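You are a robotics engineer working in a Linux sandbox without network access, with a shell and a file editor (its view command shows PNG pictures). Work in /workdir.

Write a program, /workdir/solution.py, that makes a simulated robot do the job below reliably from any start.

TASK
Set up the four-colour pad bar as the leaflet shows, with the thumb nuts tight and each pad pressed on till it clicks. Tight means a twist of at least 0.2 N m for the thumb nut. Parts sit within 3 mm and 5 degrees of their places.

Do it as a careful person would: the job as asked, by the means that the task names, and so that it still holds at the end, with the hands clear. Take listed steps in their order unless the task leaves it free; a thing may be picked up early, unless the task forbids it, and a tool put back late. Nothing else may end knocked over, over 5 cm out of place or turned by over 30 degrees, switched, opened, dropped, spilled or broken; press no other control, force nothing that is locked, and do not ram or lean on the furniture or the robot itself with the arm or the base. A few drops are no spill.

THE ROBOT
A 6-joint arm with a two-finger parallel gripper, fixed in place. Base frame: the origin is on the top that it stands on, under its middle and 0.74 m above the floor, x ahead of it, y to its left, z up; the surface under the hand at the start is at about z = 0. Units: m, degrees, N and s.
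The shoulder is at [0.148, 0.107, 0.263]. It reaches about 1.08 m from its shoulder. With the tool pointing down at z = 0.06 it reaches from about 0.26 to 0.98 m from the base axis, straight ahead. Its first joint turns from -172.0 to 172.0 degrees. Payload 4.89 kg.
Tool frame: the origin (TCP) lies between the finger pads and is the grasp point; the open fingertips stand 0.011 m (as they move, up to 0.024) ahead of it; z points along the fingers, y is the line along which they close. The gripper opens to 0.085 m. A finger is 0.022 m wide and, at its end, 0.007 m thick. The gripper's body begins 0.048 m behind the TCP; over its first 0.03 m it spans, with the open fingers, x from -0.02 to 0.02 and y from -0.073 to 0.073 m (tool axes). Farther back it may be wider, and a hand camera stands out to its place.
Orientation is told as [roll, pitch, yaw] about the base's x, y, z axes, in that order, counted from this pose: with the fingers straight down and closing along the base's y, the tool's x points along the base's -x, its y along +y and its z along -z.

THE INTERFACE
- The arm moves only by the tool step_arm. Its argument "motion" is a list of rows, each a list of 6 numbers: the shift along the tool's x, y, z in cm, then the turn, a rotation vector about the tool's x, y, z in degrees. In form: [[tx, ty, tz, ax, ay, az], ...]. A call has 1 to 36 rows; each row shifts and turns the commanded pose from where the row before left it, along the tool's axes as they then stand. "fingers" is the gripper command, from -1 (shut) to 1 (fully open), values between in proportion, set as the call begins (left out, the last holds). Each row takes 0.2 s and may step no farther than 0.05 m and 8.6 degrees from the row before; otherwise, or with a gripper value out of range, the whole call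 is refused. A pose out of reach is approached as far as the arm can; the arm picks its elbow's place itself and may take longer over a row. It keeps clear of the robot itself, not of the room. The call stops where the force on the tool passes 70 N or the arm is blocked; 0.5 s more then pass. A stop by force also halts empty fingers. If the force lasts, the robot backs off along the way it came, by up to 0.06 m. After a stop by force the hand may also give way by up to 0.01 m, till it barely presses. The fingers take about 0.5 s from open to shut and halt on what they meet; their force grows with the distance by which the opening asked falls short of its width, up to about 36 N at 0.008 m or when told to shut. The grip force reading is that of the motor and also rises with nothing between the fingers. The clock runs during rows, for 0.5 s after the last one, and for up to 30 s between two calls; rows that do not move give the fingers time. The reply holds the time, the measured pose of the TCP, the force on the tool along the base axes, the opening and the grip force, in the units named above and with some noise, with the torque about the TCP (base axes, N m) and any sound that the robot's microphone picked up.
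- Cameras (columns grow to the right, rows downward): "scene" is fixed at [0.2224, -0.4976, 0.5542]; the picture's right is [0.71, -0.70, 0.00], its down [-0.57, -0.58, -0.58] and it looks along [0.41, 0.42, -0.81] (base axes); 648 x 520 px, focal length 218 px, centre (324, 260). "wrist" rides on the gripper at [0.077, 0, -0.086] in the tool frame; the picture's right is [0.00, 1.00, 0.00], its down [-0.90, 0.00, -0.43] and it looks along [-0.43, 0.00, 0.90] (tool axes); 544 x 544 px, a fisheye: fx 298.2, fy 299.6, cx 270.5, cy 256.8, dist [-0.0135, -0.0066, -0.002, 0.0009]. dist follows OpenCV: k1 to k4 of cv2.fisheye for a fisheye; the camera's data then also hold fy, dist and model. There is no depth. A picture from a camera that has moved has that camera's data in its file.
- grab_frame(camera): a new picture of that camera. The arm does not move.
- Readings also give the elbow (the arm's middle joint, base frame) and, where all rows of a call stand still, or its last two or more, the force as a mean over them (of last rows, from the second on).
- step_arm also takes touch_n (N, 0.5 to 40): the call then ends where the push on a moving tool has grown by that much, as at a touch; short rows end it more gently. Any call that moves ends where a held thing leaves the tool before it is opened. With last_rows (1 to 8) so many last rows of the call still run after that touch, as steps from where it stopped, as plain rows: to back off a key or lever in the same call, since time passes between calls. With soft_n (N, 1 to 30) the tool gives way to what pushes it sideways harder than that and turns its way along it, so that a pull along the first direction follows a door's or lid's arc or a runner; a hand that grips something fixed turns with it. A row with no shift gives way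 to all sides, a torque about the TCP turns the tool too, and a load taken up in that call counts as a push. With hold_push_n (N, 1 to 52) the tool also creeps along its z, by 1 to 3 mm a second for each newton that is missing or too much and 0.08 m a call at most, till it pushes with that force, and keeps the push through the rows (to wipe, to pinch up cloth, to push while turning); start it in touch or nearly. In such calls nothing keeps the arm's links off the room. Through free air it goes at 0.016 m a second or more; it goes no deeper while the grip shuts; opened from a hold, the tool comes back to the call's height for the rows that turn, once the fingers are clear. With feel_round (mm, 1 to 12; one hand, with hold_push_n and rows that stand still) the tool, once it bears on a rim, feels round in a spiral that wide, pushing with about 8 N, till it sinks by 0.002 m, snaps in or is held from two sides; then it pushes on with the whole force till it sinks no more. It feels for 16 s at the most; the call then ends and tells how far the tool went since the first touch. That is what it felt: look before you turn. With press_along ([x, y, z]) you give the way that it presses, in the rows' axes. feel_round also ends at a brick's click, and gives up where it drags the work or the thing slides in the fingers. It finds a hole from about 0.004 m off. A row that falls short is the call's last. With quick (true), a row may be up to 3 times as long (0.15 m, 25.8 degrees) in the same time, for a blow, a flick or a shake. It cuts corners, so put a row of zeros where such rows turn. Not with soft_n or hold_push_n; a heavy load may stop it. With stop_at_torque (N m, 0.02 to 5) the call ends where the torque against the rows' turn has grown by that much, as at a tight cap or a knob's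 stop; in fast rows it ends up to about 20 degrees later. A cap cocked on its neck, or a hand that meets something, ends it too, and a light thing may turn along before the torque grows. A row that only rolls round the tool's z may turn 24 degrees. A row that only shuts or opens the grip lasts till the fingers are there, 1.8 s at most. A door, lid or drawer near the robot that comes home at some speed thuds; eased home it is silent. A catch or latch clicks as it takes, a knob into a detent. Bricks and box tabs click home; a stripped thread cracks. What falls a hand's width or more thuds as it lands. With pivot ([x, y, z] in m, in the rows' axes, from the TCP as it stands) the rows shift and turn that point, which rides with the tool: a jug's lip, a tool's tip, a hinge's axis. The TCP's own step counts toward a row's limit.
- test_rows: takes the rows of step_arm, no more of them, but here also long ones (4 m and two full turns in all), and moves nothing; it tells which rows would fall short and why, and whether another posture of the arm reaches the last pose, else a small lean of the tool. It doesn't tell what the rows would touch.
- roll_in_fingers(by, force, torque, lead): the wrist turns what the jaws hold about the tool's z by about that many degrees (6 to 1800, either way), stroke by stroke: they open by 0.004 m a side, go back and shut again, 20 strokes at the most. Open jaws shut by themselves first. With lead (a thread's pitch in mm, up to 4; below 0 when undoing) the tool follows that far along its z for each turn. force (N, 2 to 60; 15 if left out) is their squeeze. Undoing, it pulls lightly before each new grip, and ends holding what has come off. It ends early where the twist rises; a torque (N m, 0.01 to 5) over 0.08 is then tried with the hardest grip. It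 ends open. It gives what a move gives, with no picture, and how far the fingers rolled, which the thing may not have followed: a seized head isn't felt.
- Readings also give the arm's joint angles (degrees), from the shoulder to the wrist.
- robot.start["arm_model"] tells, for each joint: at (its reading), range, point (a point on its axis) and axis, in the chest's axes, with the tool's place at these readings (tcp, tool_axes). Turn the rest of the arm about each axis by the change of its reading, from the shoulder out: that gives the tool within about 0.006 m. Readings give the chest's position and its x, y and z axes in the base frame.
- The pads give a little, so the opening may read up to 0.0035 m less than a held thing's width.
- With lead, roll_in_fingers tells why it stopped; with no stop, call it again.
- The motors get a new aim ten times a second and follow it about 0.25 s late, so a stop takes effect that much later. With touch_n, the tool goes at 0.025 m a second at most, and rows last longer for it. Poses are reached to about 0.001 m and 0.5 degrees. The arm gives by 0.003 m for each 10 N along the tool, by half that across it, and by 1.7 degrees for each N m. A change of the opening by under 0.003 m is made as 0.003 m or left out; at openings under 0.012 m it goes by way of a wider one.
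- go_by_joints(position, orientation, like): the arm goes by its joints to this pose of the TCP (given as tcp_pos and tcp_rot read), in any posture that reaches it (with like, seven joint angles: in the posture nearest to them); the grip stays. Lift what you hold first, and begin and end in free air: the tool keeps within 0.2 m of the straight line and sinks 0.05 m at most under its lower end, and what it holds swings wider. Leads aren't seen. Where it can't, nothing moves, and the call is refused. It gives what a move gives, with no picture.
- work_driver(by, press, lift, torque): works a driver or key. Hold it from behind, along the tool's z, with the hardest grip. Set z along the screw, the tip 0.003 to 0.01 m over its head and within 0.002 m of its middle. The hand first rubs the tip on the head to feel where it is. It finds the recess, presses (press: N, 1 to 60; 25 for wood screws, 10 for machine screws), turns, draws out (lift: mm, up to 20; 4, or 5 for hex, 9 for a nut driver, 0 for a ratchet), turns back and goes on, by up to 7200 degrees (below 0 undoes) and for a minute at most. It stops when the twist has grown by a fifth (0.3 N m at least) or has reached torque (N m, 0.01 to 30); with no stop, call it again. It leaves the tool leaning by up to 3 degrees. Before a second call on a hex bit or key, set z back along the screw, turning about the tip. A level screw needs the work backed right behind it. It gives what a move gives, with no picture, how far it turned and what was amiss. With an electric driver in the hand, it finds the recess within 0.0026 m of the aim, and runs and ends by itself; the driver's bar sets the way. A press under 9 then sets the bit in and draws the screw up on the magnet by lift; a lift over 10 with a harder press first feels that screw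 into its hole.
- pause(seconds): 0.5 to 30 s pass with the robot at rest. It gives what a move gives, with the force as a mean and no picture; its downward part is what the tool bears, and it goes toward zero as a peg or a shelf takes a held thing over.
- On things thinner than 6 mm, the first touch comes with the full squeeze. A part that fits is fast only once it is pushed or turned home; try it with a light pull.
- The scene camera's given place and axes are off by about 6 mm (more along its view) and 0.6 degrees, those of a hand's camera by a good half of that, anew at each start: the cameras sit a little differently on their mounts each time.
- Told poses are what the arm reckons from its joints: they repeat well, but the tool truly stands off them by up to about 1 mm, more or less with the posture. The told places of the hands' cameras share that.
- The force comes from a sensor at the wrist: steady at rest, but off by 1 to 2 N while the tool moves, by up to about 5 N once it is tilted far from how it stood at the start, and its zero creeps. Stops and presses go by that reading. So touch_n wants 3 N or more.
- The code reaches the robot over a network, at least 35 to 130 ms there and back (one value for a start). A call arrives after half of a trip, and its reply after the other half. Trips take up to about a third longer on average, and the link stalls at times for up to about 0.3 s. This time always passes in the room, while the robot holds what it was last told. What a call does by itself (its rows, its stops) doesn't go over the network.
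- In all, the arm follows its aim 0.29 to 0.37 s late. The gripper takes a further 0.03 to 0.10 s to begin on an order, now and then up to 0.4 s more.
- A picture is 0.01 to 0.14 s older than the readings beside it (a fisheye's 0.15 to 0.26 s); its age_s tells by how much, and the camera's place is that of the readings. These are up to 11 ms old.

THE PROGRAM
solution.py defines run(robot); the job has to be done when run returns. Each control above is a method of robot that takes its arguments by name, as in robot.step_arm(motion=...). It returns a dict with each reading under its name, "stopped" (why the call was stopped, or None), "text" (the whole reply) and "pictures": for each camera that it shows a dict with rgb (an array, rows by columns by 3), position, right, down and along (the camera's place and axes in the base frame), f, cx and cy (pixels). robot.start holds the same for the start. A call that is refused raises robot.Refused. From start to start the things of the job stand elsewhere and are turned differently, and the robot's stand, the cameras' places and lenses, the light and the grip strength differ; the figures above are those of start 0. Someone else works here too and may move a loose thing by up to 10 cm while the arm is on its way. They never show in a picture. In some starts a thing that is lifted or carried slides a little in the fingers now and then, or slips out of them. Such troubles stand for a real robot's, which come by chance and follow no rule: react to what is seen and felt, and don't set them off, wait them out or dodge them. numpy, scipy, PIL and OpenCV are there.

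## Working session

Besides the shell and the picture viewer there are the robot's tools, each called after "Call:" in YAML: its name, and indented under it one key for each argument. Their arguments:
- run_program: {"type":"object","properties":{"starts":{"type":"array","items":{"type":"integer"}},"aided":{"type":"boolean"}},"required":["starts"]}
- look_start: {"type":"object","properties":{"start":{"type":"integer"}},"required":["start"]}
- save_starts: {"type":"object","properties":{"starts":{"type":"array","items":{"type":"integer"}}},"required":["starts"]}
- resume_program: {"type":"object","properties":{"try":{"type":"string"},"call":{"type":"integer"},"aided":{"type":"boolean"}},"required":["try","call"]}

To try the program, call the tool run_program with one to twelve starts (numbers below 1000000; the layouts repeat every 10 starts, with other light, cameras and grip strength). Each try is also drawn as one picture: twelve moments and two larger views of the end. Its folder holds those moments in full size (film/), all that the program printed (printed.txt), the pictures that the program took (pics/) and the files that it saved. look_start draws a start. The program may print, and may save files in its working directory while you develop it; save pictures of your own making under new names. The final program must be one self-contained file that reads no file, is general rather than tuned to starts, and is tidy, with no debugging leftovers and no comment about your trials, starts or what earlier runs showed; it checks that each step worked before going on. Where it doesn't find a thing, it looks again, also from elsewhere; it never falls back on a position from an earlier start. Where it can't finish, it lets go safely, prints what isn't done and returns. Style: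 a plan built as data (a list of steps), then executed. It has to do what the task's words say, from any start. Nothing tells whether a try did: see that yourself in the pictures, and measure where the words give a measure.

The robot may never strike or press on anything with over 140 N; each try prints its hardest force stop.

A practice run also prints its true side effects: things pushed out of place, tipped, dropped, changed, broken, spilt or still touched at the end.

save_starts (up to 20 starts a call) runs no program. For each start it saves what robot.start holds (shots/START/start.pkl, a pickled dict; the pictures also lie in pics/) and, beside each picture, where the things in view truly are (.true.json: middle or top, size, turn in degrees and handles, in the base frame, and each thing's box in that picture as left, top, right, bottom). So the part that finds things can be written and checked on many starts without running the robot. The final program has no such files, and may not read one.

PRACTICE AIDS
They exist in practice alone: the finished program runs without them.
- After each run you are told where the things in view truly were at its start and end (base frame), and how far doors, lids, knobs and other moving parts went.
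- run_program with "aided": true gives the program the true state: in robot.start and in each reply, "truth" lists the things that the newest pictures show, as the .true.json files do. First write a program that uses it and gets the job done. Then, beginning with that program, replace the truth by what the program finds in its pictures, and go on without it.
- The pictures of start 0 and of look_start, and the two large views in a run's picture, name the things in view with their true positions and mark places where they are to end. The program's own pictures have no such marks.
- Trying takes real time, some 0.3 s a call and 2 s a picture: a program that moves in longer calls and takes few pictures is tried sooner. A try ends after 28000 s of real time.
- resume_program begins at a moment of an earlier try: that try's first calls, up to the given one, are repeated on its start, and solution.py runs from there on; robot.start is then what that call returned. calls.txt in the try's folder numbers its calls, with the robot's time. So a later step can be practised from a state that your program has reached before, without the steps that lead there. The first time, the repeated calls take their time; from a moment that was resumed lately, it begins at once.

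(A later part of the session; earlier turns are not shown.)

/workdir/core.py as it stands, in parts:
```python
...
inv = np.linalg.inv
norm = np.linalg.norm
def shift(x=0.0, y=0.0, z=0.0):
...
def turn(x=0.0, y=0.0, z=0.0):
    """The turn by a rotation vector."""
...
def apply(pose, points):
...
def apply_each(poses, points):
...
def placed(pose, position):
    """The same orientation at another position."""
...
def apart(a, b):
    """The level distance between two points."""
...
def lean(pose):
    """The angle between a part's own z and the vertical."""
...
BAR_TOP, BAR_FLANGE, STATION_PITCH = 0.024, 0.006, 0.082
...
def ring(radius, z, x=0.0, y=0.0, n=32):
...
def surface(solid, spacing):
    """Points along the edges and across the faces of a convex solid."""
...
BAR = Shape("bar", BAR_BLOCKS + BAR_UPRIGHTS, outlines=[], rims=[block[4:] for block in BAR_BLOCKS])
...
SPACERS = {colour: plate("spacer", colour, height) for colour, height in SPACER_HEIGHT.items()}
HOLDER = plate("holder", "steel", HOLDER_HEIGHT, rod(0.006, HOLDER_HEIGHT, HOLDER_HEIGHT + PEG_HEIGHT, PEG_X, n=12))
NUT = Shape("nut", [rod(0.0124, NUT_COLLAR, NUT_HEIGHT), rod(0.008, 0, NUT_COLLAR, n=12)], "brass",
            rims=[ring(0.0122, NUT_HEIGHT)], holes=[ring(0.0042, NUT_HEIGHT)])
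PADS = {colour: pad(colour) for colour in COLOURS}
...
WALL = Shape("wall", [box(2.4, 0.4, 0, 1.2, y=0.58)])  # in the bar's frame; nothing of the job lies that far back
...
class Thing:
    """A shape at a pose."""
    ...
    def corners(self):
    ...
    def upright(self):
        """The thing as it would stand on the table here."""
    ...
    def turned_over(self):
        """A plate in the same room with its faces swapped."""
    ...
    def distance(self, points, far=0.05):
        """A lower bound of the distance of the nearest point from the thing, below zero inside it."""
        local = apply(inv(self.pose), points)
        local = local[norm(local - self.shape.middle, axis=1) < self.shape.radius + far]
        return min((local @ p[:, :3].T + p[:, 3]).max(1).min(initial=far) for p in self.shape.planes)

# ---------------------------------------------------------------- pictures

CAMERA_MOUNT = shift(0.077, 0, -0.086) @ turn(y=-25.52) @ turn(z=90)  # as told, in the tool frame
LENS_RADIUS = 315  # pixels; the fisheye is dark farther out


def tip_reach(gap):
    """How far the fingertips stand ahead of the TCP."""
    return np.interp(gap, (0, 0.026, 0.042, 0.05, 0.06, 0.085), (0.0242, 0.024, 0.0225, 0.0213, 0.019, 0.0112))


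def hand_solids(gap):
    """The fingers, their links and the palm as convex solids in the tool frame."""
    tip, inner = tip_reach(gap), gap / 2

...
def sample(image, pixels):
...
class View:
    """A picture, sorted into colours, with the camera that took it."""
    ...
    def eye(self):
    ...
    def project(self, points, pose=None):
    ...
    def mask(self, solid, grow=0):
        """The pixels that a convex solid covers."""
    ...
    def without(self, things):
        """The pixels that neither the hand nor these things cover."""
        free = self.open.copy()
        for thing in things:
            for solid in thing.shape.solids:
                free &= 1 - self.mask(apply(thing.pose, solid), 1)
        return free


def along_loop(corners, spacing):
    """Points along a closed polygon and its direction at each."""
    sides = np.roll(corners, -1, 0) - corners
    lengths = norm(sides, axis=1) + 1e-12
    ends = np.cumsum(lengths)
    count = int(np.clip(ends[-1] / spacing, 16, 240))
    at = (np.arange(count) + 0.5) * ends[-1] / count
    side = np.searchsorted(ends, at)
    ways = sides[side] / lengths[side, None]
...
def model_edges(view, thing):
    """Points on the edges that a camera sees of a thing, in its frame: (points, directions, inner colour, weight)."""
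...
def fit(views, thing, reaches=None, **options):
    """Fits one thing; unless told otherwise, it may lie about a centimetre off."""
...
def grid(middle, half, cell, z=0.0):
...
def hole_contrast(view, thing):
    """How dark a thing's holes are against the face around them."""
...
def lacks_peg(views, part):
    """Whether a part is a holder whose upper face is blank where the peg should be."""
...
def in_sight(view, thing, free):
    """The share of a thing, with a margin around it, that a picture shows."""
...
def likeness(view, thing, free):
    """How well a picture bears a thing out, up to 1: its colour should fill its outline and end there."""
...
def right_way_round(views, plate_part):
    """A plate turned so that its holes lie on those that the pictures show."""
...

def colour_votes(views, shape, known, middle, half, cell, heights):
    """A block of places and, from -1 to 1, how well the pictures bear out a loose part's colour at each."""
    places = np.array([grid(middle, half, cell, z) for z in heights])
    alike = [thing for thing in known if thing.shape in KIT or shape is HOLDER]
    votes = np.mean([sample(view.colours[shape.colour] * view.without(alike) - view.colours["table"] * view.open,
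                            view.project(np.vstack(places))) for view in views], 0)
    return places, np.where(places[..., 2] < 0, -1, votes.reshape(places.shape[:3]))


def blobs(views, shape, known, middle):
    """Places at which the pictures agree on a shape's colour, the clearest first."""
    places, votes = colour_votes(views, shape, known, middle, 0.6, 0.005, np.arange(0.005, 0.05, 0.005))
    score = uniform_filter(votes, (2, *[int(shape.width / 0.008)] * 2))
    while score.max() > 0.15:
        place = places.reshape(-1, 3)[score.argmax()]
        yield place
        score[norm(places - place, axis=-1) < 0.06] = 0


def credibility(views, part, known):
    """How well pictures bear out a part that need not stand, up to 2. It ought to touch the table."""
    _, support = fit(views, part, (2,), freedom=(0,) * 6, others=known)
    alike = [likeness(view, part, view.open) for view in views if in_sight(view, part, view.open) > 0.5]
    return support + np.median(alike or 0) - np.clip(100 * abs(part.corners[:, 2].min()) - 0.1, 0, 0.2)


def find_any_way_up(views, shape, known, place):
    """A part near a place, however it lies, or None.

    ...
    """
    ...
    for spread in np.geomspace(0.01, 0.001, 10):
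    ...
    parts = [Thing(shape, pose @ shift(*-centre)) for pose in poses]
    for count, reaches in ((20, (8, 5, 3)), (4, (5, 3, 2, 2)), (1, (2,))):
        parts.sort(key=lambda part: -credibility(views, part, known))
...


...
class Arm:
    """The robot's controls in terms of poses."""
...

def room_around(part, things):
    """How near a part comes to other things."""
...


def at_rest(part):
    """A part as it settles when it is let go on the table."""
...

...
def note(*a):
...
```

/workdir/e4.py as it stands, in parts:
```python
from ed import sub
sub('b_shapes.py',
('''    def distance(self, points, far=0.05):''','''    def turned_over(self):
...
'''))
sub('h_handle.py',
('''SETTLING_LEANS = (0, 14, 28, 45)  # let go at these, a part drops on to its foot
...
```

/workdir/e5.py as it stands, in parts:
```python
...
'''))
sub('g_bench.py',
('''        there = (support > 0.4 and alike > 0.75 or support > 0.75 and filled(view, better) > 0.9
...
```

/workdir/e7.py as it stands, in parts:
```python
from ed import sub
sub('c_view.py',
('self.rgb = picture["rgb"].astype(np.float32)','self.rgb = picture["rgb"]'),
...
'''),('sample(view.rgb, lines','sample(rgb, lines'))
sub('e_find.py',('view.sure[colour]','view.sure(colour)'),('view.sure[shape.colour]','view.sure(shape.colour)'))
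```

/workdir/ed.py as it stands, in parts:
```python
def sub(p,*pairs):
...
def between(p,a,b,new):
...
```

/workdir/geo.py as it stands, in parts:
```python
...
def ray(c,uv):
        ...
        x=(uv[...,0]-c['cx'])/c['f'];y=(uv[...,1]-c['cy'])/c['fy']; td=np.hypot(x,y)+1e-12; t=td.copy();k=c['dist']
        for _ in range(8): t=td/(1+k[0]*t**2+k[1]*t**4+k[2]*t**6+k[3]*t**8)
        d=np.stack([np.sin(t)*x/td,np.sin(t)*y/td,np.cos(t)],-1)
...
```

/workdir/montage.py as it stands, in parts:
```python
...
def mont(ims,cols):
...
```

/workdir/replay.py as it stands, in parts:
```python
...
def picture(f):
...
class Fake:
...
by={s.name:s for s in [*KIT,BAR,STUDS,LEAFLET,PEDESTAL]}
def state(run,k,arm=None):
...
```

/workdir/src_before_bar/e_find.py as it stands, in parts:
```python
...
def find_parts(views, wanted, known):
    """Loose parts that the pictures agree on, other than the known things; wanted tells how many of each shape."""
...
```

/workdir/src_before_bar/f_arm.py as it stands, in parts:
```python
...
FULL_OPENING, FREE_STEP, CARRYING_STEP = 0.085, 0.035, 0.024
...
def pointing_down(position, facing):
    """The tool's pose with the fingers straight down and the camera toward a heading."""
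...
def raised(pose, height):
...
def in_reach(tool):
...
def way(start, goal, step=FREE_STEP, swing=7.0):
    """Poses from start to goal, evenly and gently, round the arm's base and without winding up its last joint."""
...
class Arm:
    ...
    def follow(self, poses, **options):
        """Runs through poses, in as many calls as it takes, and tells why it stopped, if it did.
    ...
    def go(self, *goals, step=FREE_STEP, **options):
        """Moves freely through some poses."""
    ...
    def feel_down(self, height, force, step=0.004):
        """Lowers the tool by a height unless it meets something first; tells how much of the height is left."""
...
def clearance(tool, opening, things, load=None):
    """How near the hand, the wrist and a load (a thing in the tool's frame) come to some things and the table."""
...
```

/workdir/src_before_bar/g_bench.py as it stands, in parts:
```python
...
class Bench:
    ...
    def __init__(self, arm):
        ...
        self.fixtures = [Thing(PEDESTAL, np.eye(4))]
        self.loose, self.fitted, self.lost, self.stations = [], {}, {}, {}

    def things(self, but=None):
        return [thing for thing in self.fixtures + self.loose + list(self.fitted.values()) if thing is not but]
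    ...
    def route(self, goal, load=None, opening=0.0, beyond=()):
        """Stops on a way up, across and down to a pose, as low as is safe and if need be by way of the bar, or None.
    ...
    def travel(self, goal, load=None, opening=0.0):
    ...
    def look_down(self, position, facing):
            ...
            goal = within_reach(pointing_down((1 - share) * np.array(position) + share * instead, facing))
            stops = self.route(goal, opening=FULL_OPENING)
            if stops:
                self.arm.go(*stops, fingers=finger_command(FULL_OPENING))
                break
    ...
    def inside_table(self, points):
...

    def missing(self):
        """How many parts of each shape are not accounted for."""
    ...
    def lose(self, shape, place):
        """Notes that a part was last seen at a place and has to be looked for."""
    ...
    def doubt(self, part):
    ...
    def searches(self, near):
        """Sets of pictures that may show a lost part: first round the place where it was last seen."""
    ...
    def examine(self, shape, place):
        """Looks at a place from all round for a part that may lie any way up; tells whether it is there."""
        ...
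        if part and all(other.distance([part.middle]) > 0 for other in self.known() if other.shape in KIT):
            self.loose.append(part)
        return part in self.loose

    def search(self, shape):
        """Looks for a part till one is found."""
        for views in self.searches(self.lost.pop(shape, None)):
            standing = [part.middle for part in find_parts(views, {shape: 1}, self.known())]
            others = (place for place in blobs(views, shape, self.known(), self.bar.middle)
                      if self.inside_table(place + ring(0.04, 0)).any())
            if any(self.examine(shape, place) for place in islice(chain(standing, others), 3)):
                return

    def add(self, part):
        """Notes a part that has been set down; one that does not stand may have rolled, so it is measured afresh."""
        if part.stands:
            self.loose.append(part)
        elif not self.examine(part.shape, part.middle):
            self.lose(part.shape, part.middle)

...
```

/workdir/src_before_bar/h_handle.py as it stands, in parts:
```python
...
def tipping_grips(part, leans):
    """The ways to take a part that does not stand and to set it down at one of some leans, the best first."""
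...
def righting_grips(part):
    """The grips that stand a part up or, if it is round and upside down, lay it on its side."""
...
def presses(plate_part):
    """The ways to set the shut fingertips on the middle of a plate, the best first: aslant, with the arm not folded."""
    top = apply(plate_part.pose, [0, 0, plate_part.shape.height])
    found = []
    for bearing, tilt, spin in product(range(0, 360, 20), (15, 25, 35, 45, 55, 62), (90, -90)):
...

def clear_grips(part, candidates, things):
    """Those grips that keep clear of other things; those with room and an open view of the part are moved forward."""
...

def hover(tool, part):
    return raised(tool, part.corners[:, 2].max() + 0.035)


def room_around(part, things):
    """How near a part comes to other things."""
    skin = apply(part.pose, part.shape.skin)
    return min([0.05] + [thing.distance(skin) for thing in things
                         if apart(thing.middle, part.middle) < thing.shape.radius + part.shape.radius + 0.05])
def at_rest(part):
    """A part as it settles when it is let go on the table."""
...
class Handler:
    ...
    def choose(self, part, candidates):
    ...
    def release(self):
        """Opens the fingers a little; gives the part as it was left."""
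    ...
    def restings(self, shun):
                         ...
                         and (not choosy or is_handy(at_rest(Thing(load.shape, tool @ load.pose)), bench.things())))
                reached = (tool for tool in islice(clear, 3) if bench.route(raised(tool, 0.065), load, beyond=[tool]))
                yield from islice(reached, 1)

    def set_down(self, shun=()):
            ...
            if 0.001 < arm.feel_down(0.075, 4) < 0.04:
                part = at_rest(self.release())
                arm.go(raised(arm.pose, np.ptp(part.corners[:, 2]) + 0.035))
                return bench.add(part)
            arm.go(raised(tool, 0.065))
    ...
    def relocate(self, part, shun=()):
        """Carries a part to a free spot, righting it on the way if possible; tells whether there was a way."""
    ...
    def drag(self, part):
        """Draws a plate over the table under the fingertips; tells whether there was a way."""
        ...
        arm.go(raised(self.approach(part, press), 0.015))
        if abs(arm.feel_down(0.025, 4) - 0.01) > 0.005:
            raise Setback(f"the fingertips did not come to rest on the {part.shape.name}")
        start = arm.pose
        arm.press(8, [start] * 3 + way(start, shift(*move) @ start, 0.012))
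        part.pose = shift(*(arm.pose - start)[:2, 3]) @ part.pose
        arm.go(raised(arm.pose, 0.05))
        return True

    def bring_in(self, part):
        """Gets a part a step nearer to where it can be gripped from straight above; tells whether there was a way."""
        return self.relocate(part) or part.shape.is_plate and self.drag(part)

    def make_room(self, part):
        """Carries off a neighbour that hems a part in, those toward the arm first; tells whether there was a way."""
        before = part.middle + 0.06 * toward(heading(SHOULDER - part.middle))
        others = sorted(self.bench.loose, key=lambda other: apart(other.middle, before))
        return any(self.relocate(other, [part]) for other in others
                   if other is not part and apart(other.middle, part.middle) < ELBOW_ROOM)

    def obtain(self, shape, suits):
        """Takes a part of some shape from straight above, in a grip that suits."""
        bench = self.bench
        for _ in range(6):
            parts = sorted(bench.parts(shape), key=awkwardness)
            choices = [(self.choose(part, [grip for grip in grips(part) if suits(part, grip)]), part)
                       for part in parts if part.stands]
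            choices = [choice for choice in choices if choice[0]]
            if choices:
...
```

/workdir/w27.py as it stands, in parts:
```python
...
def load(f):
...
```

```bash
cd /workdir; export OMP_NUM_THREADS=1 OPENBLAS_NUM_THREADS=1; cat > cases.py <<'E'
from replay import *
by['wall']=WALL
def pics(run):
    fs=[f for f in glob.glob(f'runs/{run}/pics/*_wrist.json') if 'true' not in f]
    return sorted(fs,key=lambda f:int(f.split('/')[-1].split('_')[0]))
def around(run,k):
    """the four pictures of the examine kept as kNNN"""
    d,_=pickle.load(open(f'runs/{run}/k{k:03d}_examine.pkl','rb')); fs=pics(run)
    for i,f in enumerate(fs):
        j=json.load(open(f))
        if norm(np.array(j['position'])-(d['tool']@CAMERA_MOUNT)[:3,3])<1e-3 and np.array_equal(picture(f)['rgb'],d['rgb']): return fs[i-1:i+3],fs[:i-1]
if __name__=='__main__':
    from montage import mont
    ims=[]
    for run,k in (('038_start51',466),('038_start54',265),('038_start55',711)):
        fs,_=around(run,k); print(fs); ims+=[cv2.imread(f[:-4]+'png')[120:440,110:430] for f in fs]
    for run,k in (('038_start52',350),('038_start53',208)):
        _,fs=around(run,k); print(fs[-2:]); ims+=[cv2.imread(f[:-4]+'png')[120:440,110:430] for f in fs[-2:]]
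    cv2.imwrite('v/a.png',mont(ims,4))
E
python cases.py
```

```text
['runs/038_start51/pics/1057_wrist.json', 'runs/038_start51/pics/1060_wrist.json', 'runs/038_start51/pics/1063_wrist.json', 'runs/038_start51/pics/1067_wrist.json']
['runs/038_start54/pics/633_wrist.json', 'runs/038_start54/pics/636_wrist.json', 'runs/038_start54/pics/639_wrist.json', 'runs/038_start54/pics/643_wrist.json']
['runs/038_start55/pics/1585_wrist.json', 'runs/038_start55/pics/1588_wrist.json', 'runs/038_start55/pics/1591_wrist.json', 'runs/038_start55/pics/1595_wrist.json']
['runs/038_start52/pics/806_wrist.json', 'runs/038_start52/pics/809_wrist.json']
['runs/038_start53/pics/548_wrist.json', 'runs/038_start53/pics/551_wrist.json']
```

View /workdir/v/a.png

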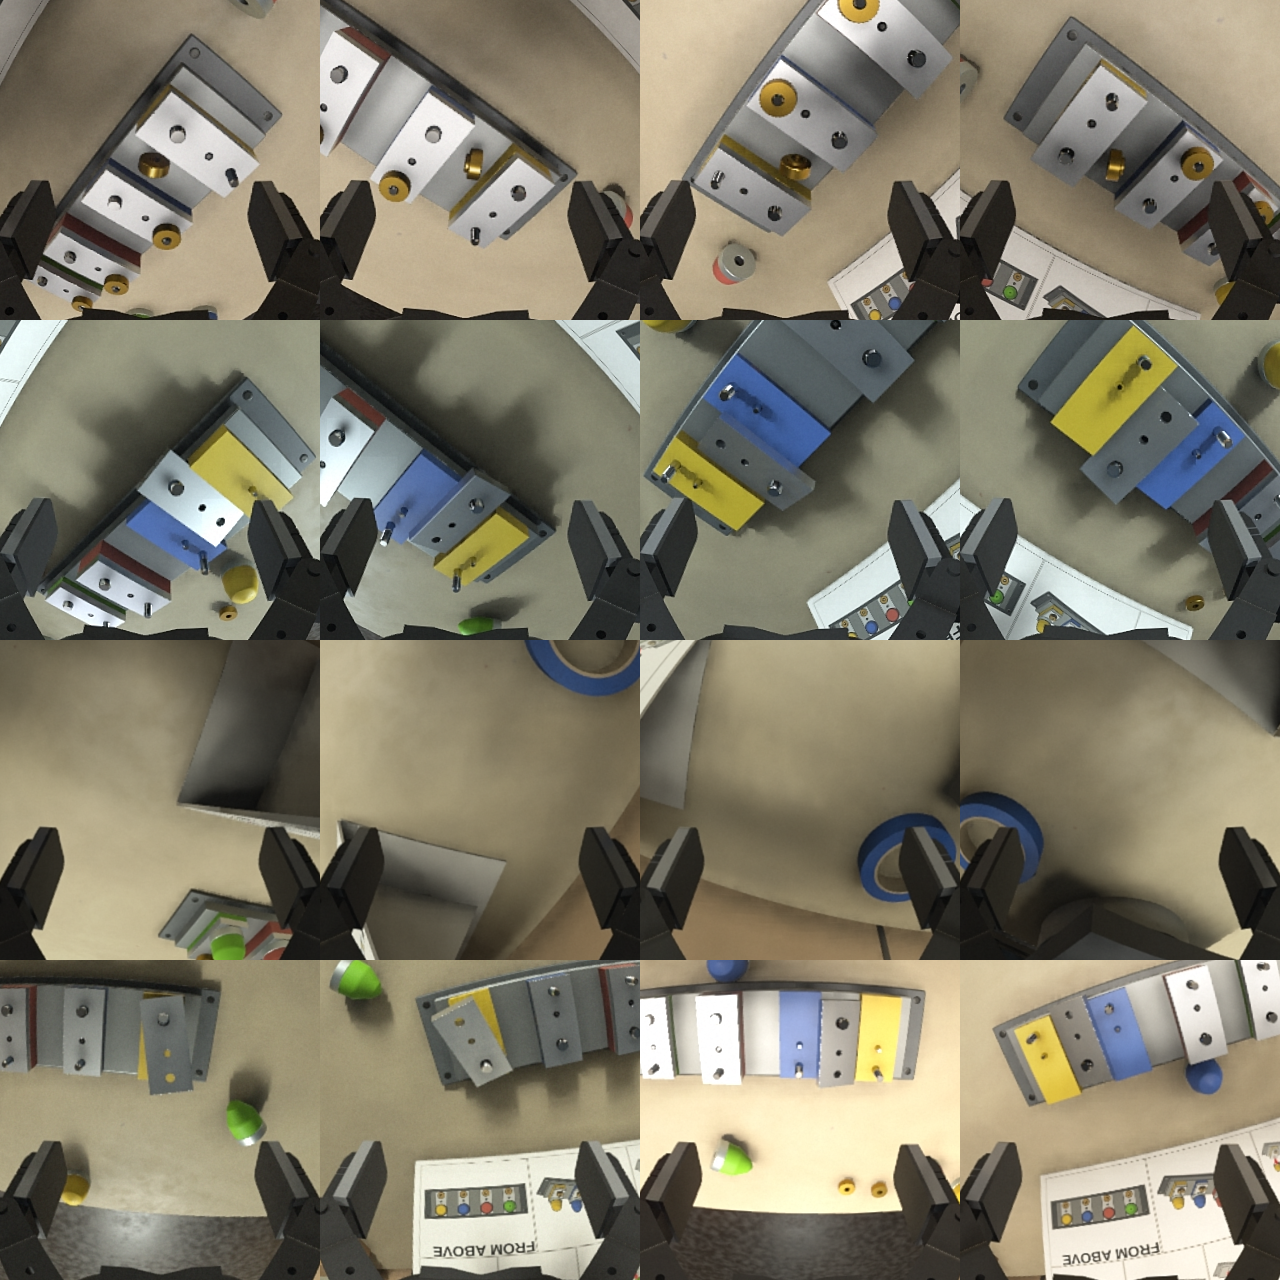

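```bash
cd /workdir; export OMP_NUM_THREADS=1 OPENBLAS_NUM_THREADS=1; cat > e8.py <<'E'
from ed import *
sub('c_view.py',('''                free &= 1 - self.mask(apply(thing.pose, solid), 1)
        return free
''','''                free &= 1 - self.mask(apply(thing.pose, solid), 1)
        return free

    def scenery(self, things, colour):
        """For each pixel, how high the thing that it shows reaches, and whether that can't pass for a colour."""
        tops, unlike = np.zeros(self.open.shape, np.float32), self.open.copy()
        for solid, own in stacked(things):
            alike = own == colour or {own, colour} == {"yellow", "brass"}
            tops[self.mask(solid, 1) > 0] = solid[:, 2].max()
            unlike[self.mask(solid, 2 if alike else -1) > 0] = not alike
        return tops, unlike & self.open
'''))
sub('b_shapes.py',('''for p in self.shape.planes)
''','''for p in self.shape.planes)


def stacked(things):
    """The solids of some things with their colours, the lowest first."""
    solids = [(apply(thing.pose, solid), thing.shape.colour if solid is thing.shape.body else "steel")
              for thing in things for solid in thing.shape.solids]
    return sorted(solids, key=lambda pair: pair[0][:, 2].max())


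def room_around(part, things):
    """How near a part comes to other things."""
    skin = apply(part.pose, part.shape.skin)
    return min([0.05] + [thing.distance(skin) for thing in things
                         if apart(thing.middle, part.middle) < thing.shape.radius + part.shape.radius + 0.05])
'''))
between('h_handle.py','def room_around','def at_rest','')
between('e_find.py','def colour_votes','def blobs','''def colour_votes(views, shape, known, middle, half, cell, heights):
    """A block of places and, from -1 to 1, how well the pictures bear out a loose part's colour at each."""
    places = np.array([grid(middle, half, cell, z) for z in heights])
    votes, ground = np.zeros(places.shape[:3], np.float32), np.zeros(places.shape[1:3], np.float32)
    for view in views:
        (tops, unlike), colour = view.scenery(known, shape.colour), view.colours[shape.colour]
        layers = np.dstack([colour * unlike - view.colours["table"] * view.open, (1 - colour) * view.open * (tops > 0), tops])
        for level, tally in zip(places, votes):
            vote, other, top = np.moveaxis(sample(layers, view.project(level)), -1, 0)
            tally += (vote - other * (level[..., 2] > top)) / len(views)
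    for solid, _ in stacked(known):
        outline = cv2.convexHull(((solid - places[0, 0, 0])[:, :2] / cell).round().astype(np.int32))
        cv2.fillConvexPoly(ground, outline, solid[:, 2].max() - cell)
    return places, np.where(places[..., 2] < ground, -1, votes)


''')
between('e_find.py','def credibility','def find_any_way_up','''def credibility(views, frees, part, known):
    """How well pictures bear out a part that need not stand, up to 2. It ought to rest on something."""
    _, support = fit(views, part, (2,), freedom=(0,) * 6, others=known)
    alike = [likeness(view, part, free) for view, free in zip(views, frees) if in_sight(view, part, view.open) > 0.5]
    gap = min(part.corners[:, 2].min(), room_around(part, known))
    return support + np.median(alike or 0) - np.clip(100 * abs(gap) - 0.1, 0, 0.2)


''')
sub('e_find.py',('credibility(views, part, known)','credibility(views, frees, part, known)'),
('''    for count, reaches in ((20,''','''    frees = [view.scenery(known, shape.colour)[1] for view in views]
    for count, reaches in ((20,'''))
E
python e8.py; ./build.sh; cat > w33.py <<'E'
from cases import *
import core
from montage import mont
core.log=print
def case(run,k,st,shape,place,far=False):
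    fs,before=around(run,k); fs=before[-2:] if far else fs
    b=state(run,st,Arm(Fake('033_start68'))); views=[View(picture(f),b.mount,.085) for f in fs]
    return b,views,shape,np.array(place)
CASES=[('038_start51',466,11,NUT,[.70,-.10,.02]),('038_start54',265,6,HOLDER,[.641,-.094,.02]),('038_start55',704,14,PADS['blue'],[.07,.64,.02]),
 ('038_start52',350,7,HOLDER,[.722,-.06,.02],True),('038_start53',208,6,HOLDER,[.3866,-.4497,.02],True)]
def drawn(view,things):
    im=cv2.resize(view.rgb[:,:,::-1],None,fx=2,fy=2,interpolation=cv2.INTER_CUBIC)
    for t in things:
        for pts,*_ in model_edges(view,t):
            for u in view.project(apply(t.pose,pts)): cv2.circle(im,tuple(np.round(((u+.5)*2-.5)*8).astype(int).tolist()),7,(0,0,255),-1,shift=3)
    c=(view.project(things[0].middle)*2).astype(int).clip(160,1088-160) if things else (544,544)
    return im[c[1]-160:c[1]+160,c[0]-160:c[0]+160]
if __name__=='__main__':
    ims=[]
    for c in CASES:
        b,views,shape,place=case(*c); t=time.process_time()
        if c[0][-2:]=='52': place=b.stations['yellow'][:3,3]
        known=[t for t in b.known() if t not in b.loose]
        print(c[0],'blobs',[p.round(3) for p in islice(blobs(views,shape,b.known(),b.bar.middle),4)])
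        p=find_any_way_up(views,shape,known,place); print(round(time.process_time()-t),'s')
        if p:
            print([round(likeness(v,p,v.scenery(known,shape.colour)[1]),2) for v in views],fit(views,p,(2,),freedom=(0,)*6,others=known)[1],p.shape.holes and [round(float(hole_contrast(v,p)),2) for v in views],room_around(p,known))
        ims+=[drawn(v,[p] if p else []) for v in views]
    cv2.imwrite('v/a.png',mont(ims,4))
E
python w33.py
```

```text
038_start51 blobs [array([ 0.69, -0.08,  0.04])]
  . any way up nut [684.06 -79.19  35.68] 89.752 1.779
11 s
[np.float64(0.8), np.float64(0.94), np.float64(0.97), np.float64(1.0)] 0.824390243902439 [0.21, 0.01, -0.31, -0.0] -0.0007283857742703403
038_start54 blobs [array([ 0.68, -0.04,  0.04]), array([ 0.8 , -0.69,  0.01]), array([ 0.43, -0.66,  0.01]), array([ 0.84, -0.66,  0.01])]
  . any way up holder [679.89 -74.12  35.41] 18.231 1.957
14 s
[np.float64(1.0), np.float64(1.0), np.float64(0.94), np.float64(0.99)] 0.9645669291338582 [1.6, 1.24, 0.75, 1.27] 6.768201174079183e-05
038_start55 blobs [array([0.09, 0.59, 0.04])]
  . any way up blue pad [ 90.33 599.13  60.91] 48.181 1.926
12 s
[np.float64(1.0), np.float64(0.76), np.float64(1.0), np.float64(1.0)] 0.9261744966442953 () -0.0001554471463614572
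038_start52 blobs [array([ 0.72, -0.03,  0.04]), array([ 0.89, -0.36,  0.01]), array([ 0.85, -0.33,  0.04]), array([ 0.01, -0.64,  0.01])]
  . any way up holder [732.73 -62.1   71.23] 38.381 1.142
8 s
038_start53 blobs [array([ 0.24, -0.76,  0.03]), array([ 0.14, -0.87,  0.01]), array([ 0.19, -0.83,  0.01]), array([ 0.1 , -0.82,  0.01])]
  . any way up holder [ 416.04 -474.88   50.54] 37.944 0.987
7 s
```

View /workdir/v/a.png

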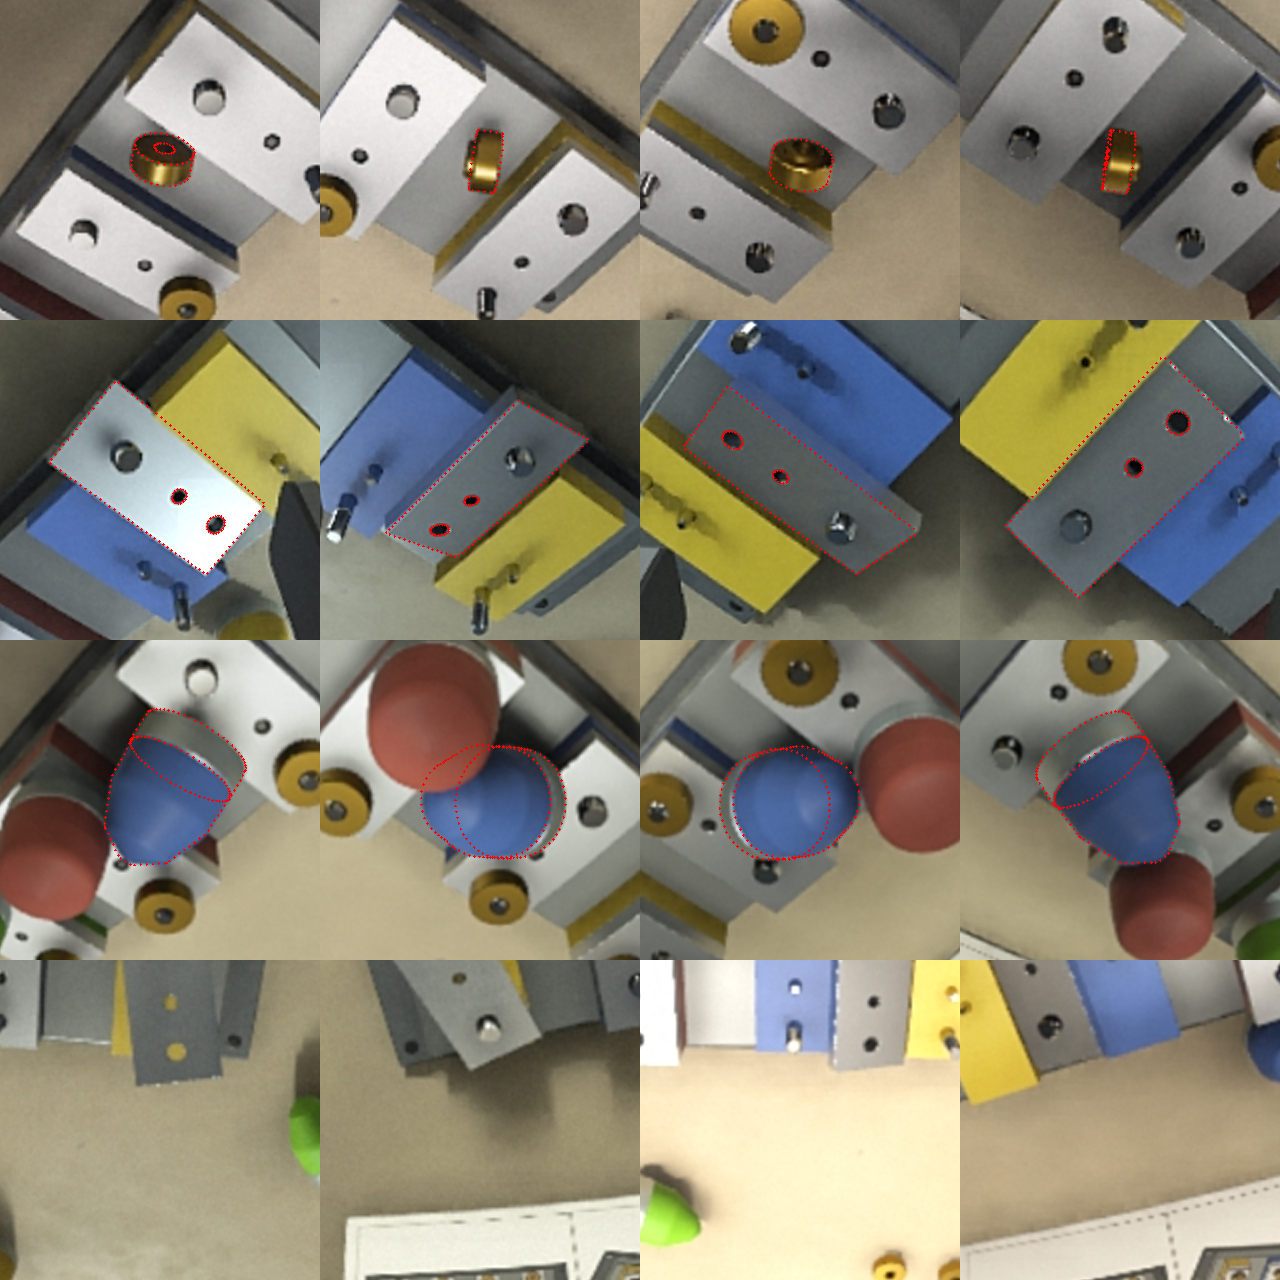

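```bash
cd /workdir; export OMP_NUM_THREADS=1 OPENBLAS_NUM_THREADS=1; cat > e9.py <<'E'
from ed import *
sub('e_find.py',('''        layers = np.dstack([colour * unlike - view.colours["table"] * view.open, (1 - colour) * view.open * (tops > 0), tops])
''','''        layers = np.dstack([colour * unlike - view.colours["table"] * view.open,
                            (1 - colour) * view.open * (tops > 0), tops])
'''))
sub('g_bench.py',('''            stops = self.route(goal, opening=FULL_OPENING)
            if stops:
''','''            stops = clearance(goal, FULL_OPENING, self.things()) > 0.025 and self.route(goal, opening=FULL_OPENING)
            if stops:
'''),
('''self.stations = [], {}, {}, {}
''','''self.stations = [], {}, {}, {}
        self.in_vain = []  # places that have been examined for nothing
'''),
('''    def missing(self):''','''    def over_bar(self, place):
        return (abs(apply(inv(self.bar.pose), place)) < BAR.body.max(0) + 0.01)[:2].all()

    def missing(self):'''),
('''            self.loose.append(part)
        return part in self.loose
''','''            self.loose.append(part)
        return part in self.loose
'''))
between('g_bench.py','    def search(self','    def add(self','''    def search(self, shape):
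        """Looks for a part till one is found. On the bar its colour stands out little, so a fall there is followed up."""
        near = self.lost.pop(shape, None)
        fallen = [np.array([*near[:2], 0.045])] if near is not None and self.over_bar(near) else []
        for views in self.searches(near):
            standing = [part.middle for part in find_parts(views, {shape: 1}, self.known())]
            others = (place for place in blobs(views, shape, self.known(), self.bar.middle)
                      if self.inside_table(place + ring(0.04, 0)).any())
            fresh = (place for place in chain(fallen, others) if sum(apart(place, p) < 0.04 for p in self.in_vain) < 2)
            for place in islice(chain(standing, fresh), 3):
                if self.examine(shape, place):
                    return self.in_vain.clear()
                self.in_vain.append(place)

''')
sub('h_handle.py',
('''    top = apply(plate_part.pose, [0, 0, plate_part.shape.height])
''','''    top = apply(plate_part.pose, [0, 0, plate_part.shape.height * (lean(plate_part.pose) < 90)])
'''),
('''def clear_grips(''','''def sweeps(bar, part):
    """The ways, as first and last pose of the shut fingers, to push a part out of the gap between two stations."""
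    corners = apply(inv(bar.pose), part.corners)
    gap = np.clip(np.round(corners[:, 0].mean() / STATION_PITCH), -2, 2) * STATION_PITCH
    for side, facing in product((-1, 1), (0, 180)):
        ends = side * ((side * corners[:, 1]).min() - 0.022), side * 0.055
        yield [bar.pose @ pointing_down([gap, y, BAR_TOP + 0.003 + tip_reach(0)], facing) for y in ends]


def clear_grips('''),
('''def room_around''' if False else '''def hover(tool, part):
    return raised(tool, part.corners[:, 2].max() + 0.035)
''','''def hover(tool, part):
    return raised(tool, part.corners[:, 2].max() + 0.035)


def withdrawn(tool):
    """The pose from which opened fingers can rise; if one is under the other, they have to back out first."""
    return tool @ shift(z=-0.04 * (abs(tool[2, 1]) > 0.15))
'''),
('''                reached = (tool for tool in islice(clear, 3) if bench.route(raised(tool, 0.065), load, beyond=[tool]))
''','''                reached = (tool for tool in islice(clear, 3)
                           if bench.route(raised(tool, 0.065), load, beyond=[tool, withdrawn(tool)]))
'''),
('''                part = at_rest(self.release())
                arm.go(raised(arm.pose, np.ptp(part.corners[:, 2]) + 0.035))
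''','''                part, free = at_rest(self.release()), withdrawn(arm.pose)
                arm.go(free, raised(free, np.ptp(part.corners[:, 2]) + 0.035))
'''),
('''        if abs(arm.feel_down(0.025, 4) - 0.01) > 0.005:
''','''        if abs(arm.feel_down(0.025, 4) - 0.01) > 0.005:
            self.bench.doubt(part)
'''),
('''        arm.go(raised(arm.pose, 0.05))
        return True
''','''        arm.go(raised(arm.pose, 0.05))
        self.bench.loose.remove(part)
        self.bench.add(part)
        return True

    def sweep(self, part):
        """Pushes a part that can't be gripped off the bar with the shut fingers; tells whether there was a way."""
        arm, bench, things = self.arm, self.bench, self.bench.things(part)
        for first, last in sweeps(bench.bar, part):
            above, away = raised(first, 0.06), raised(last, 0.08)
            clear = all(in_reach(tool) and clearance(tool, 0, things) > 0.002 for tool in way(first, last, 0.02))
            if clear and bench.route(above, beyond=[first, last, away]):
                note("SWEEP", part.shape.name, part.middle)
                bench.travel(above)
                if arm.feel_down(0.06, 5) < 0.002:
                    arm.follow(way(arm.pose, last, 0.004), touch_n=20)
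                part.pose = placed(part.pose, arm.reading[:3, 3])
                bench.doubt(part)
                arm.follow(way(arm.reading, raised(arm.reading, 0.08)))
                return True
        return False
'''),
('''        return self.relocate(part) or part.shape.is_plate and self.drag(part)
''','''        return (self.relocate(part) or self.bench.over_bar(part.middle) and self.sweep(part)
                or part.shape.is_plate and self.drag(part))
'''),
('''        """Takes a part of some shape from straight above, in a grip that suits."""
''','''        """Takes a part of some shape from straight above, in a grip that suits, once no loose one is on the bar."""
'''),
('''            choices = [(self.choose(''','''            if any(self.bring_in(part) for part in parts if bench.over_bar(part.middle) and not part.stands):
                continue
            choices = [(self.choose('''),
('for _ in range(6):','for _ in range(8):'))
E
python e9.py; ./build.sh; grep -n "arm.reading, raised" src/h_handle.py; sed -n '/def follow/,/return stop/p' src/f_arm.py >/dev/null; awk 'length>120' src/[a-i]*.py | grep -v "note("
```

```text
395:                arm.follow(way(arm.reading, raised(arm.reading, 0.08)))
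        """Looks for a part till one is found. On the bar its colour stands out little, so a fall there is followed up."""
```

```bash
cd /workdir; export OMP_NUM_THREADS=1 OPENBLAS_NUM_THREADS=1; cat > e10.py <<'E'
from ed import *
sub('g_bench.py',('"""Looks for a part till one is found. On the bar its colour stands out little, so a fall there is followed up."""','"""Looks for a part till one is found. On the bar it stands out little, so a fall there is looked into."""'))
sub('h_handle.py',(' if bench.over_bar(part.middle) and not part.stands):',' if bench.over_bar(part.middle)):'),
('''            above, away = raised(first, 0.06), raised(last, 0.08)
            clear = all(in_reach(tool) and clearance(tool, 0, things) > 0.002 for tool in way(first, last, 0.02))
            if clear and bench.route(above, beyond=[first, last, away]):
''','''            above, path = raised(first, 0.06), [first, *way(first, last, 0.01)]
            clear = all(in_reach(tool) and clearance(tool, 0, things) > 0.002 for tool in path)
            meets = any(clearance(tool, 0, [part]) < 0 for tool in path)
            if clear and meets and bench.route(above, beyond=[first, last]):
'''),
('''                part.pose = placed(part.pose, arm.reading[:3, 3])
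                bench.doubt(part)
                arm.follow(way(arm.reading, raised(arm.reading, 0.08)))
''','''                bench.loose.remove(part)
                bench.lose(part.shape, arm.pose[:3, 3])
                arm.go(raised(arm.pose, 0.08))
'''))
E
python e10.py; ./build.sh; cat > w34.py <<'E'
from w33 import *
core.log=lambda *a:None
for c in CASES[:3]:
    b,views,shape,place=case(*c); b.loose=[t for t in b.loose if t.shape is not shape]
    core.log=lambda *a:print(*a)
    if shape is not HOLDER:
        for x in (-.082,0.04,.082): find_any_way_up(views,HOLDER,b.known(),apply(b.bar.pose,[apply(inv(b.bar.pose),place)[0]+x/3,0,.045]))
    for s in (NUT,SPACERS['yellow'],PADS['yellow']):
        if s is not shape and s not in [t.shape for t in b.fitted.values() if t.shape is not NUT]: find_any_way_up(views,s,b.known(),np.r_[place[:2],.045])
    p=find_any_way_up(views,shape,b.known(),np.r_[place[:2],.045]); b.loose.append(p)
    g=list(islice(clear_grips(p,righting_grips(p),b.things(p)),3)); g2=list(islice(clear_grips(p,tipping_grips(p,[lean(p.pose)]),b.things(p)),3))
    print(c[0],'over',b.over_bar(p.middle),'grips',len(g),len(g2))
    for first,last in sweeps(b.bar,p):
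        path=[first,*way(first,last,.01)]
        print(apply(inv(b.bar.pose),[first[:3,3],last[:3,3]]).round(3).tolist(),all(map(in_reach,path)),round(min(clearance(t,0,b.things(p)) for t in path),4),round(min(clearance(t,0,[p]) for t in path),4))
E
(python w34.py > a1.txt 2>&1 &) ; python w9.py "[26,40]"; python w26.py | head -12; sleep 100; cat a1.txt
```

```text
26 ok 8 [] 8
40 ok 5 [] 7
standing [<core.Thing object at 0x7f55378f3a70>]
blobs [array([ 0.94, -0.64,  0.01]), array([ 0.9 , -0.59,  0.01]), array([ 0.61, -0.42,  0.01]), array([ 0.72, -0.42,  0.01])]
[[ 0.18 -0.98 -0.03  0.62]
 [-0.97 -0.18  0.12 -0.43]
 [-0.13  0.01 -0.99  0.01]
 [ 0.    0.    0.    1.  ]] 172.7184168215324 -0.0007481186479804496
1.0 1.0 1.0 [-0.23 -0.12  0.  ] 172.71841682153226 True
1.0 1.0 1.0 [ 0.2  -0.16  0.  ] 172.71841682153195 True
0.99 1.0 1.0 [-0.08 -0.03  0.  ] 172.71841682153214 True
1.0 1.0 1.0 [-0.39  0.18  0.  ] 172.71841682153183 True
0.99 1.0 1.0 [ 0.01 -0.14  0.  ] 172.718416821532 True
1.0 1.0 1.0 [0.25 0.1  0.  ] 172.71841682153214 True
  . any way up holder [ 672.54 -102.26   69.08] 54.718 0.438
  . any way up holder [686.34 -91.34  63.2 ] 10.034 0.428
  . any way up holder [748.97 -84.28  42.45] 50.127 0.367
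  . any way up yellow pad [698.19 -73.28  38.21] 123.041 0.765
  . any way up nut [684.01 -79.16  35.74] 89.85 1.763
038_start51 over True grips 0 0
[[0.082, 0.051, 0.051], [0.082, -0.055, 0.051]] True 0.003 -0.005
[[0.082, 0.051, 0.051], [0.082, -0.055, 0.051]] True 0.003 -0.005
[[0.082, -0.019, 0.051], [0.082, 0.055, 0.051]] True 0.003 -0.0049
[[0.082, -0.019, 0.051], [0.082, 0.055, 0.051]] True 0.003 -0.0048
  . any way up nut [ 710.01 -118.94   45.14] 93.939 0.737
  . any way up yellow pad [707.08 -85.48  57.72] 55.111 0.361
  . any way up holder [679.88 -84.38  35.15] 17.301 1.306
Traceback (most recent call last):
  File "/workdir/w34.py", line 11, in <module>
    g=list(islice(clear_grips(p,righting_grips(p),b.things(p)),3)); g2=list(islice(clear_grips(p,tipping_grips(p,[lean(p.pose)]),b.things(p)),3))
                                ~~~~~~~~~~~~~~^^^
  File "/workdir/core.py", line 1337, in righting_grips
    if lean(part.pose) < UPSIDE_DOWN:
            ^^^^^^^^^
AttributeError: 'NoneType' object has no attribute 'pose'
```

```bash
cd /workdir; export OMP_NUM_THREADS=1 OPENBLAS_NUM_THREADS=1; cat > e11.py <<'E'
from ed import *
between('e_find.py','def find_any_way_up',None,'''def poses_in_colour(views, shape, known, place):
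    """Many random poses near a place, each worked into the space that has a shape's colour, the best first."""
    random, centre, cell = np.random.default_rng(0), shape.body.mean(0), 0.002
    points = 0.95 * random.choice(surface(shape.body, 0.01) - centre, 60)
    places, votes = colour_votes(views, shape, known, place, 0.09, cell, np.arange(-2 * cell, 0.1, cell))
    poses = np.array([shift(*place) @ turn(*vector) for vector in Rotation.random(300, random).as_rotvec(degrees=True)])
    for spread in np.geomspace(0.01, 0.001, 10):
        changes = [shift(*move) @ turn(*1200 * swing) for move, swing in random.normal(0, spread, (15, 2, 3))]
        tries = poses[:, None] @ np.array([np.eye(4), *changes])
        cells = (apply_each(tries.reshape(-1, 4, 4), points) - places[0, 0, 0]) / cell
        scores = map_coordinates(votes, cells.T[::-1], order=1, cval=-1).mean(0).reshape(tries.shape[:2])
        poses = tries[np.arange(len(tries)), scores.argmax(1)][np.argsort(-scores.max(1))]
    return [pose @ turn(x=180 * (shape.is_plate and pose[2, 2] < 0)) @ shift(*-centre) for pose in poses]


def find_any_way_up(views, shape, known, place):
    """A part near a place, however it lies, or None."""
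    def ranked(parts):
        return sorted(parts, key=lambda part: -credibility(views, frees, part, known))

    def refined(parts, reaches):
        return ranked(fit(views, part, reaches, freedom=(0.01,) * 3 + (15,) * 3, others=known)[0] for part in parts)

    frees = [view.scenery(known, shape.colour)[1] for view in views]
    parts = ranked(Thing(shape, pose) for pose in poses_in_colour(views, shape, known, place)[:120])
    parts = refined(parts[:20], (8, 5, 3))
    if shape.is_plate:
        slides = product((0, 0.009, -0.009, 0.018, -0.018), (0, 180))
        parts += refined([Thing(shape, parts[0].pose @ shift(x) @ turn(z=end)) for x, end in slides], (6, 3))
    part = refined(ranked(parts)[:4], (5, 3, 2, 2))[0]
    part = right_way_round(views, part) if shape.is_plate else part
    note("any way up", shape.name, part.middle * 1000, lean(part.pose), credibility(views, frees, part, known))
    if credibility(views, frees, part, known) < 1.35:
        return None
    if part.stands:
        return part.upright()
    return part.turned_over() if lacks_peg(views, part) else part
''')
E
python e11.py; ./build.sh; cat > w35.py <<'E'
"""regression over kept examines"""
from cases import *
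import core,sys,re
last=[None]
def lg(*a): last[0]=a
core.log=lg
jobs=[]
for run in sorted(glob.glob('runs/038_start*')+glob.glob('runs/03[137]_start*')):
    run=run.split('/')[1]
    for f in sorted(glob.glob(f'runs/{run}/k*_examine.pkl')):
        d,things=pickle.load(open(f,'rb'))
        if things: jobs.append((run,int(re.search(r'k(\d+)_',f)[1]),things[0]))
part,n=int(sys.argv[1]),int(sys.argv[2]); print(len(jobs))
for run,k,(name,pose) in jobs[part::n]:
    fs,_=around(run,k); call=int(fs[0].split('/')[-1].split('_')[0])
    t=[float(l.split()[1]) for l in open(f'runs/{run}/calls.txt') if l.split()[0]==str(call)][0]
    st=max(i for i in range(16) if glob.glob(f'runs/{run}/state_{i}.pkl') and pickle.load(open(f'runs/{run}/state_{i}.pkl','rb'))['t']<=t)
    b=state(run,st,Arm(Fake('033_start68'))); shape=by[name]; old=Thing(shape,pose); b.loose=[p for p in b.loose if p.shape is not shape]
    views=[View(picture(f),b.mount,.085) for f in fs]
    p=find_any_way_up(views,shape,b.known(),np.round(old.middle/.01)*.01+[.004,-.004,0])
    ang=p and np.degrees(np.arccos(np.clip(p.pose[:3,2]@pose[:3,2],-1,1))); ang2=p and shape.is_plate and np.degrees(np.arccos(np.clip(p.pose[:3,0]@pose[:3,0],-1,1)))
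    bad=not p or norm(p.middle-old.middle)>.002 or ang>5 or ang2>5
    print('BAD' if bad else 'ok',run,k,name,round(lean(pose)),last[0][-1],*((p and (np.round(1000*(p.middle-old.middle)),round(ang),round(ang2))) or () if bad else ()),flush=True)
E
python w34.py > a1.txt 2>&1 & timeout 570 python w35.py 0 4 > a2.txt 2>&1; cat a1.txt; awk '{print $1,$2,$3,$4,$5,$6,$7,$8,$9,$10,$11,$12}' a2.txt | sed 's/038_start//' | tr '\n' '|'
```

```text
  . any way up holder [ 672.53 -102.28   69.09] 54.633 0.442
  . any way up holder [686.41 -91.28  63.1 ] 10.075 0.417
  . any way up holder [753.93 -80.46  36.4 ] 50.152 0.375
  . any way up yellow pad [697.99 -73.73  38.33] 126.81 0.748
  . any way up nut [684.   -79.16  35.75] 89.73 1.77
038_start51 over True grips 0 0
[[0.082, 0.051, 0.051], [0.082, -0.055, 0.051]] True 0.003 -0.005
[[0.082, 0.051, 0.051], [0.082, -0.055, 0.051]] True 0.003 -0.005
[[0.082, -0.019, 0.051], [0.082, 0.055, 0.051]] True 0.003 -0.005
[[0.082, -0.019, 0.051], [0.082, 0.055, 0.051]] True 0.003 -0.0048
  . any way up nut [ 710.21 -118.9    44.79] 93.841 0.653
  . any way up yellow pad [707.09 -85.41  57.69] 55.144 0.351
  . any way up holder [679.89 -74.12  35.4 ] 18.224 1.955
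038_start54 over True grips 0 0
[[0.082, 0.088, 0.051], [0.082, -0.055, 0.051]] False 0.003 -0.0048
[[0.082, 0.088, 0.051], [0.082, -0.055, 0.051]] True 0.003 -0.0047
[[0.082, -0.049, 0.051], [0.082, 0.055, 0.051]] True 0.003 -0.0048
[[0.082, -0.049, 0.051], [0.082, 0.055, 0.051]] True 0.003 -0.0047
  . any way up holder [101.87 656.97  61.16] 52.486 0.378
  . any way up holder [ 85.06 657.34  52.09] 26.731 0.318
  . any way up holder [ 93.31 670.31  62.44] 79.733 0.543
  . any way up nut [ 62.51 662.48  24.9 ] 97.858 0.234
  . any way up yellow pad [ 68.69 660.11  16.64] 38.454 0.332
  . any way up blue pad [ 90.33 599.13  60.9 ] 48.119 1.923
038_start55 over True grips 3 3
[[-0.0, 0.048, 0.051], [-0.0, -0.055, 0.051]] False 0.003 -0.0167
[[-0.0, 0.048, 0.051], [-0.0, -0.055, 0.051]] True 0.003 -0.0167
[[0.0, -0.04, 0.051], [0.0, 0.055, 0.051]] False 0.003 -0.0164
[[0.0, -0.04, 0.051], [0.0, 0.055, 0.051]] True 0.003 -0.0164
161           |ok 031_start51 118 holder 0 1.99      |ok 031_start53 92 red spacer 0 1.989     |BAD 031_start54 79 holder 0 1.231      |ok 031_start59 118 holder 0 1.978      |ok 033_start62 67 blue spacer 0 1.988     |ok 033_start63 200 nut 173 1.95      |ok 033_start69 198 green pad 95 1.91     |ok 037_start93 192 nut 0 1.852      |ok 50 59 red spacer 0 1.987     |BAD 50 131 red spacer 90 1.974 [0. 0. 0.] 180 0|ok 51 61 red spacer 0 1.999     |ok 51 162 yellow spacer 0 1.995     |ok 51 248 holder 0 1.979      |ok 51 339 holder 0 1.994      |ok 51 475 nut 89 1.762      |ok 52 53 green spacer 6 1.971     |ok 52 137 blue spacer 0 1.897     |ok 52 238 holder 0 1.973      |ok 53 37 green spacer 0 1.976     |ok 53 167 holder 11 1.994      |ok 54 98 blue spacer 12 1.944     |ok 54 188 holder 0 1.938      |ok 55 36 green spacer 0 1.898     |ok 55 131 red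 spacer 0 1.977     |ok 55 269 holder 148 1.543      |ok 55 370 holder 0 1.984      |
```

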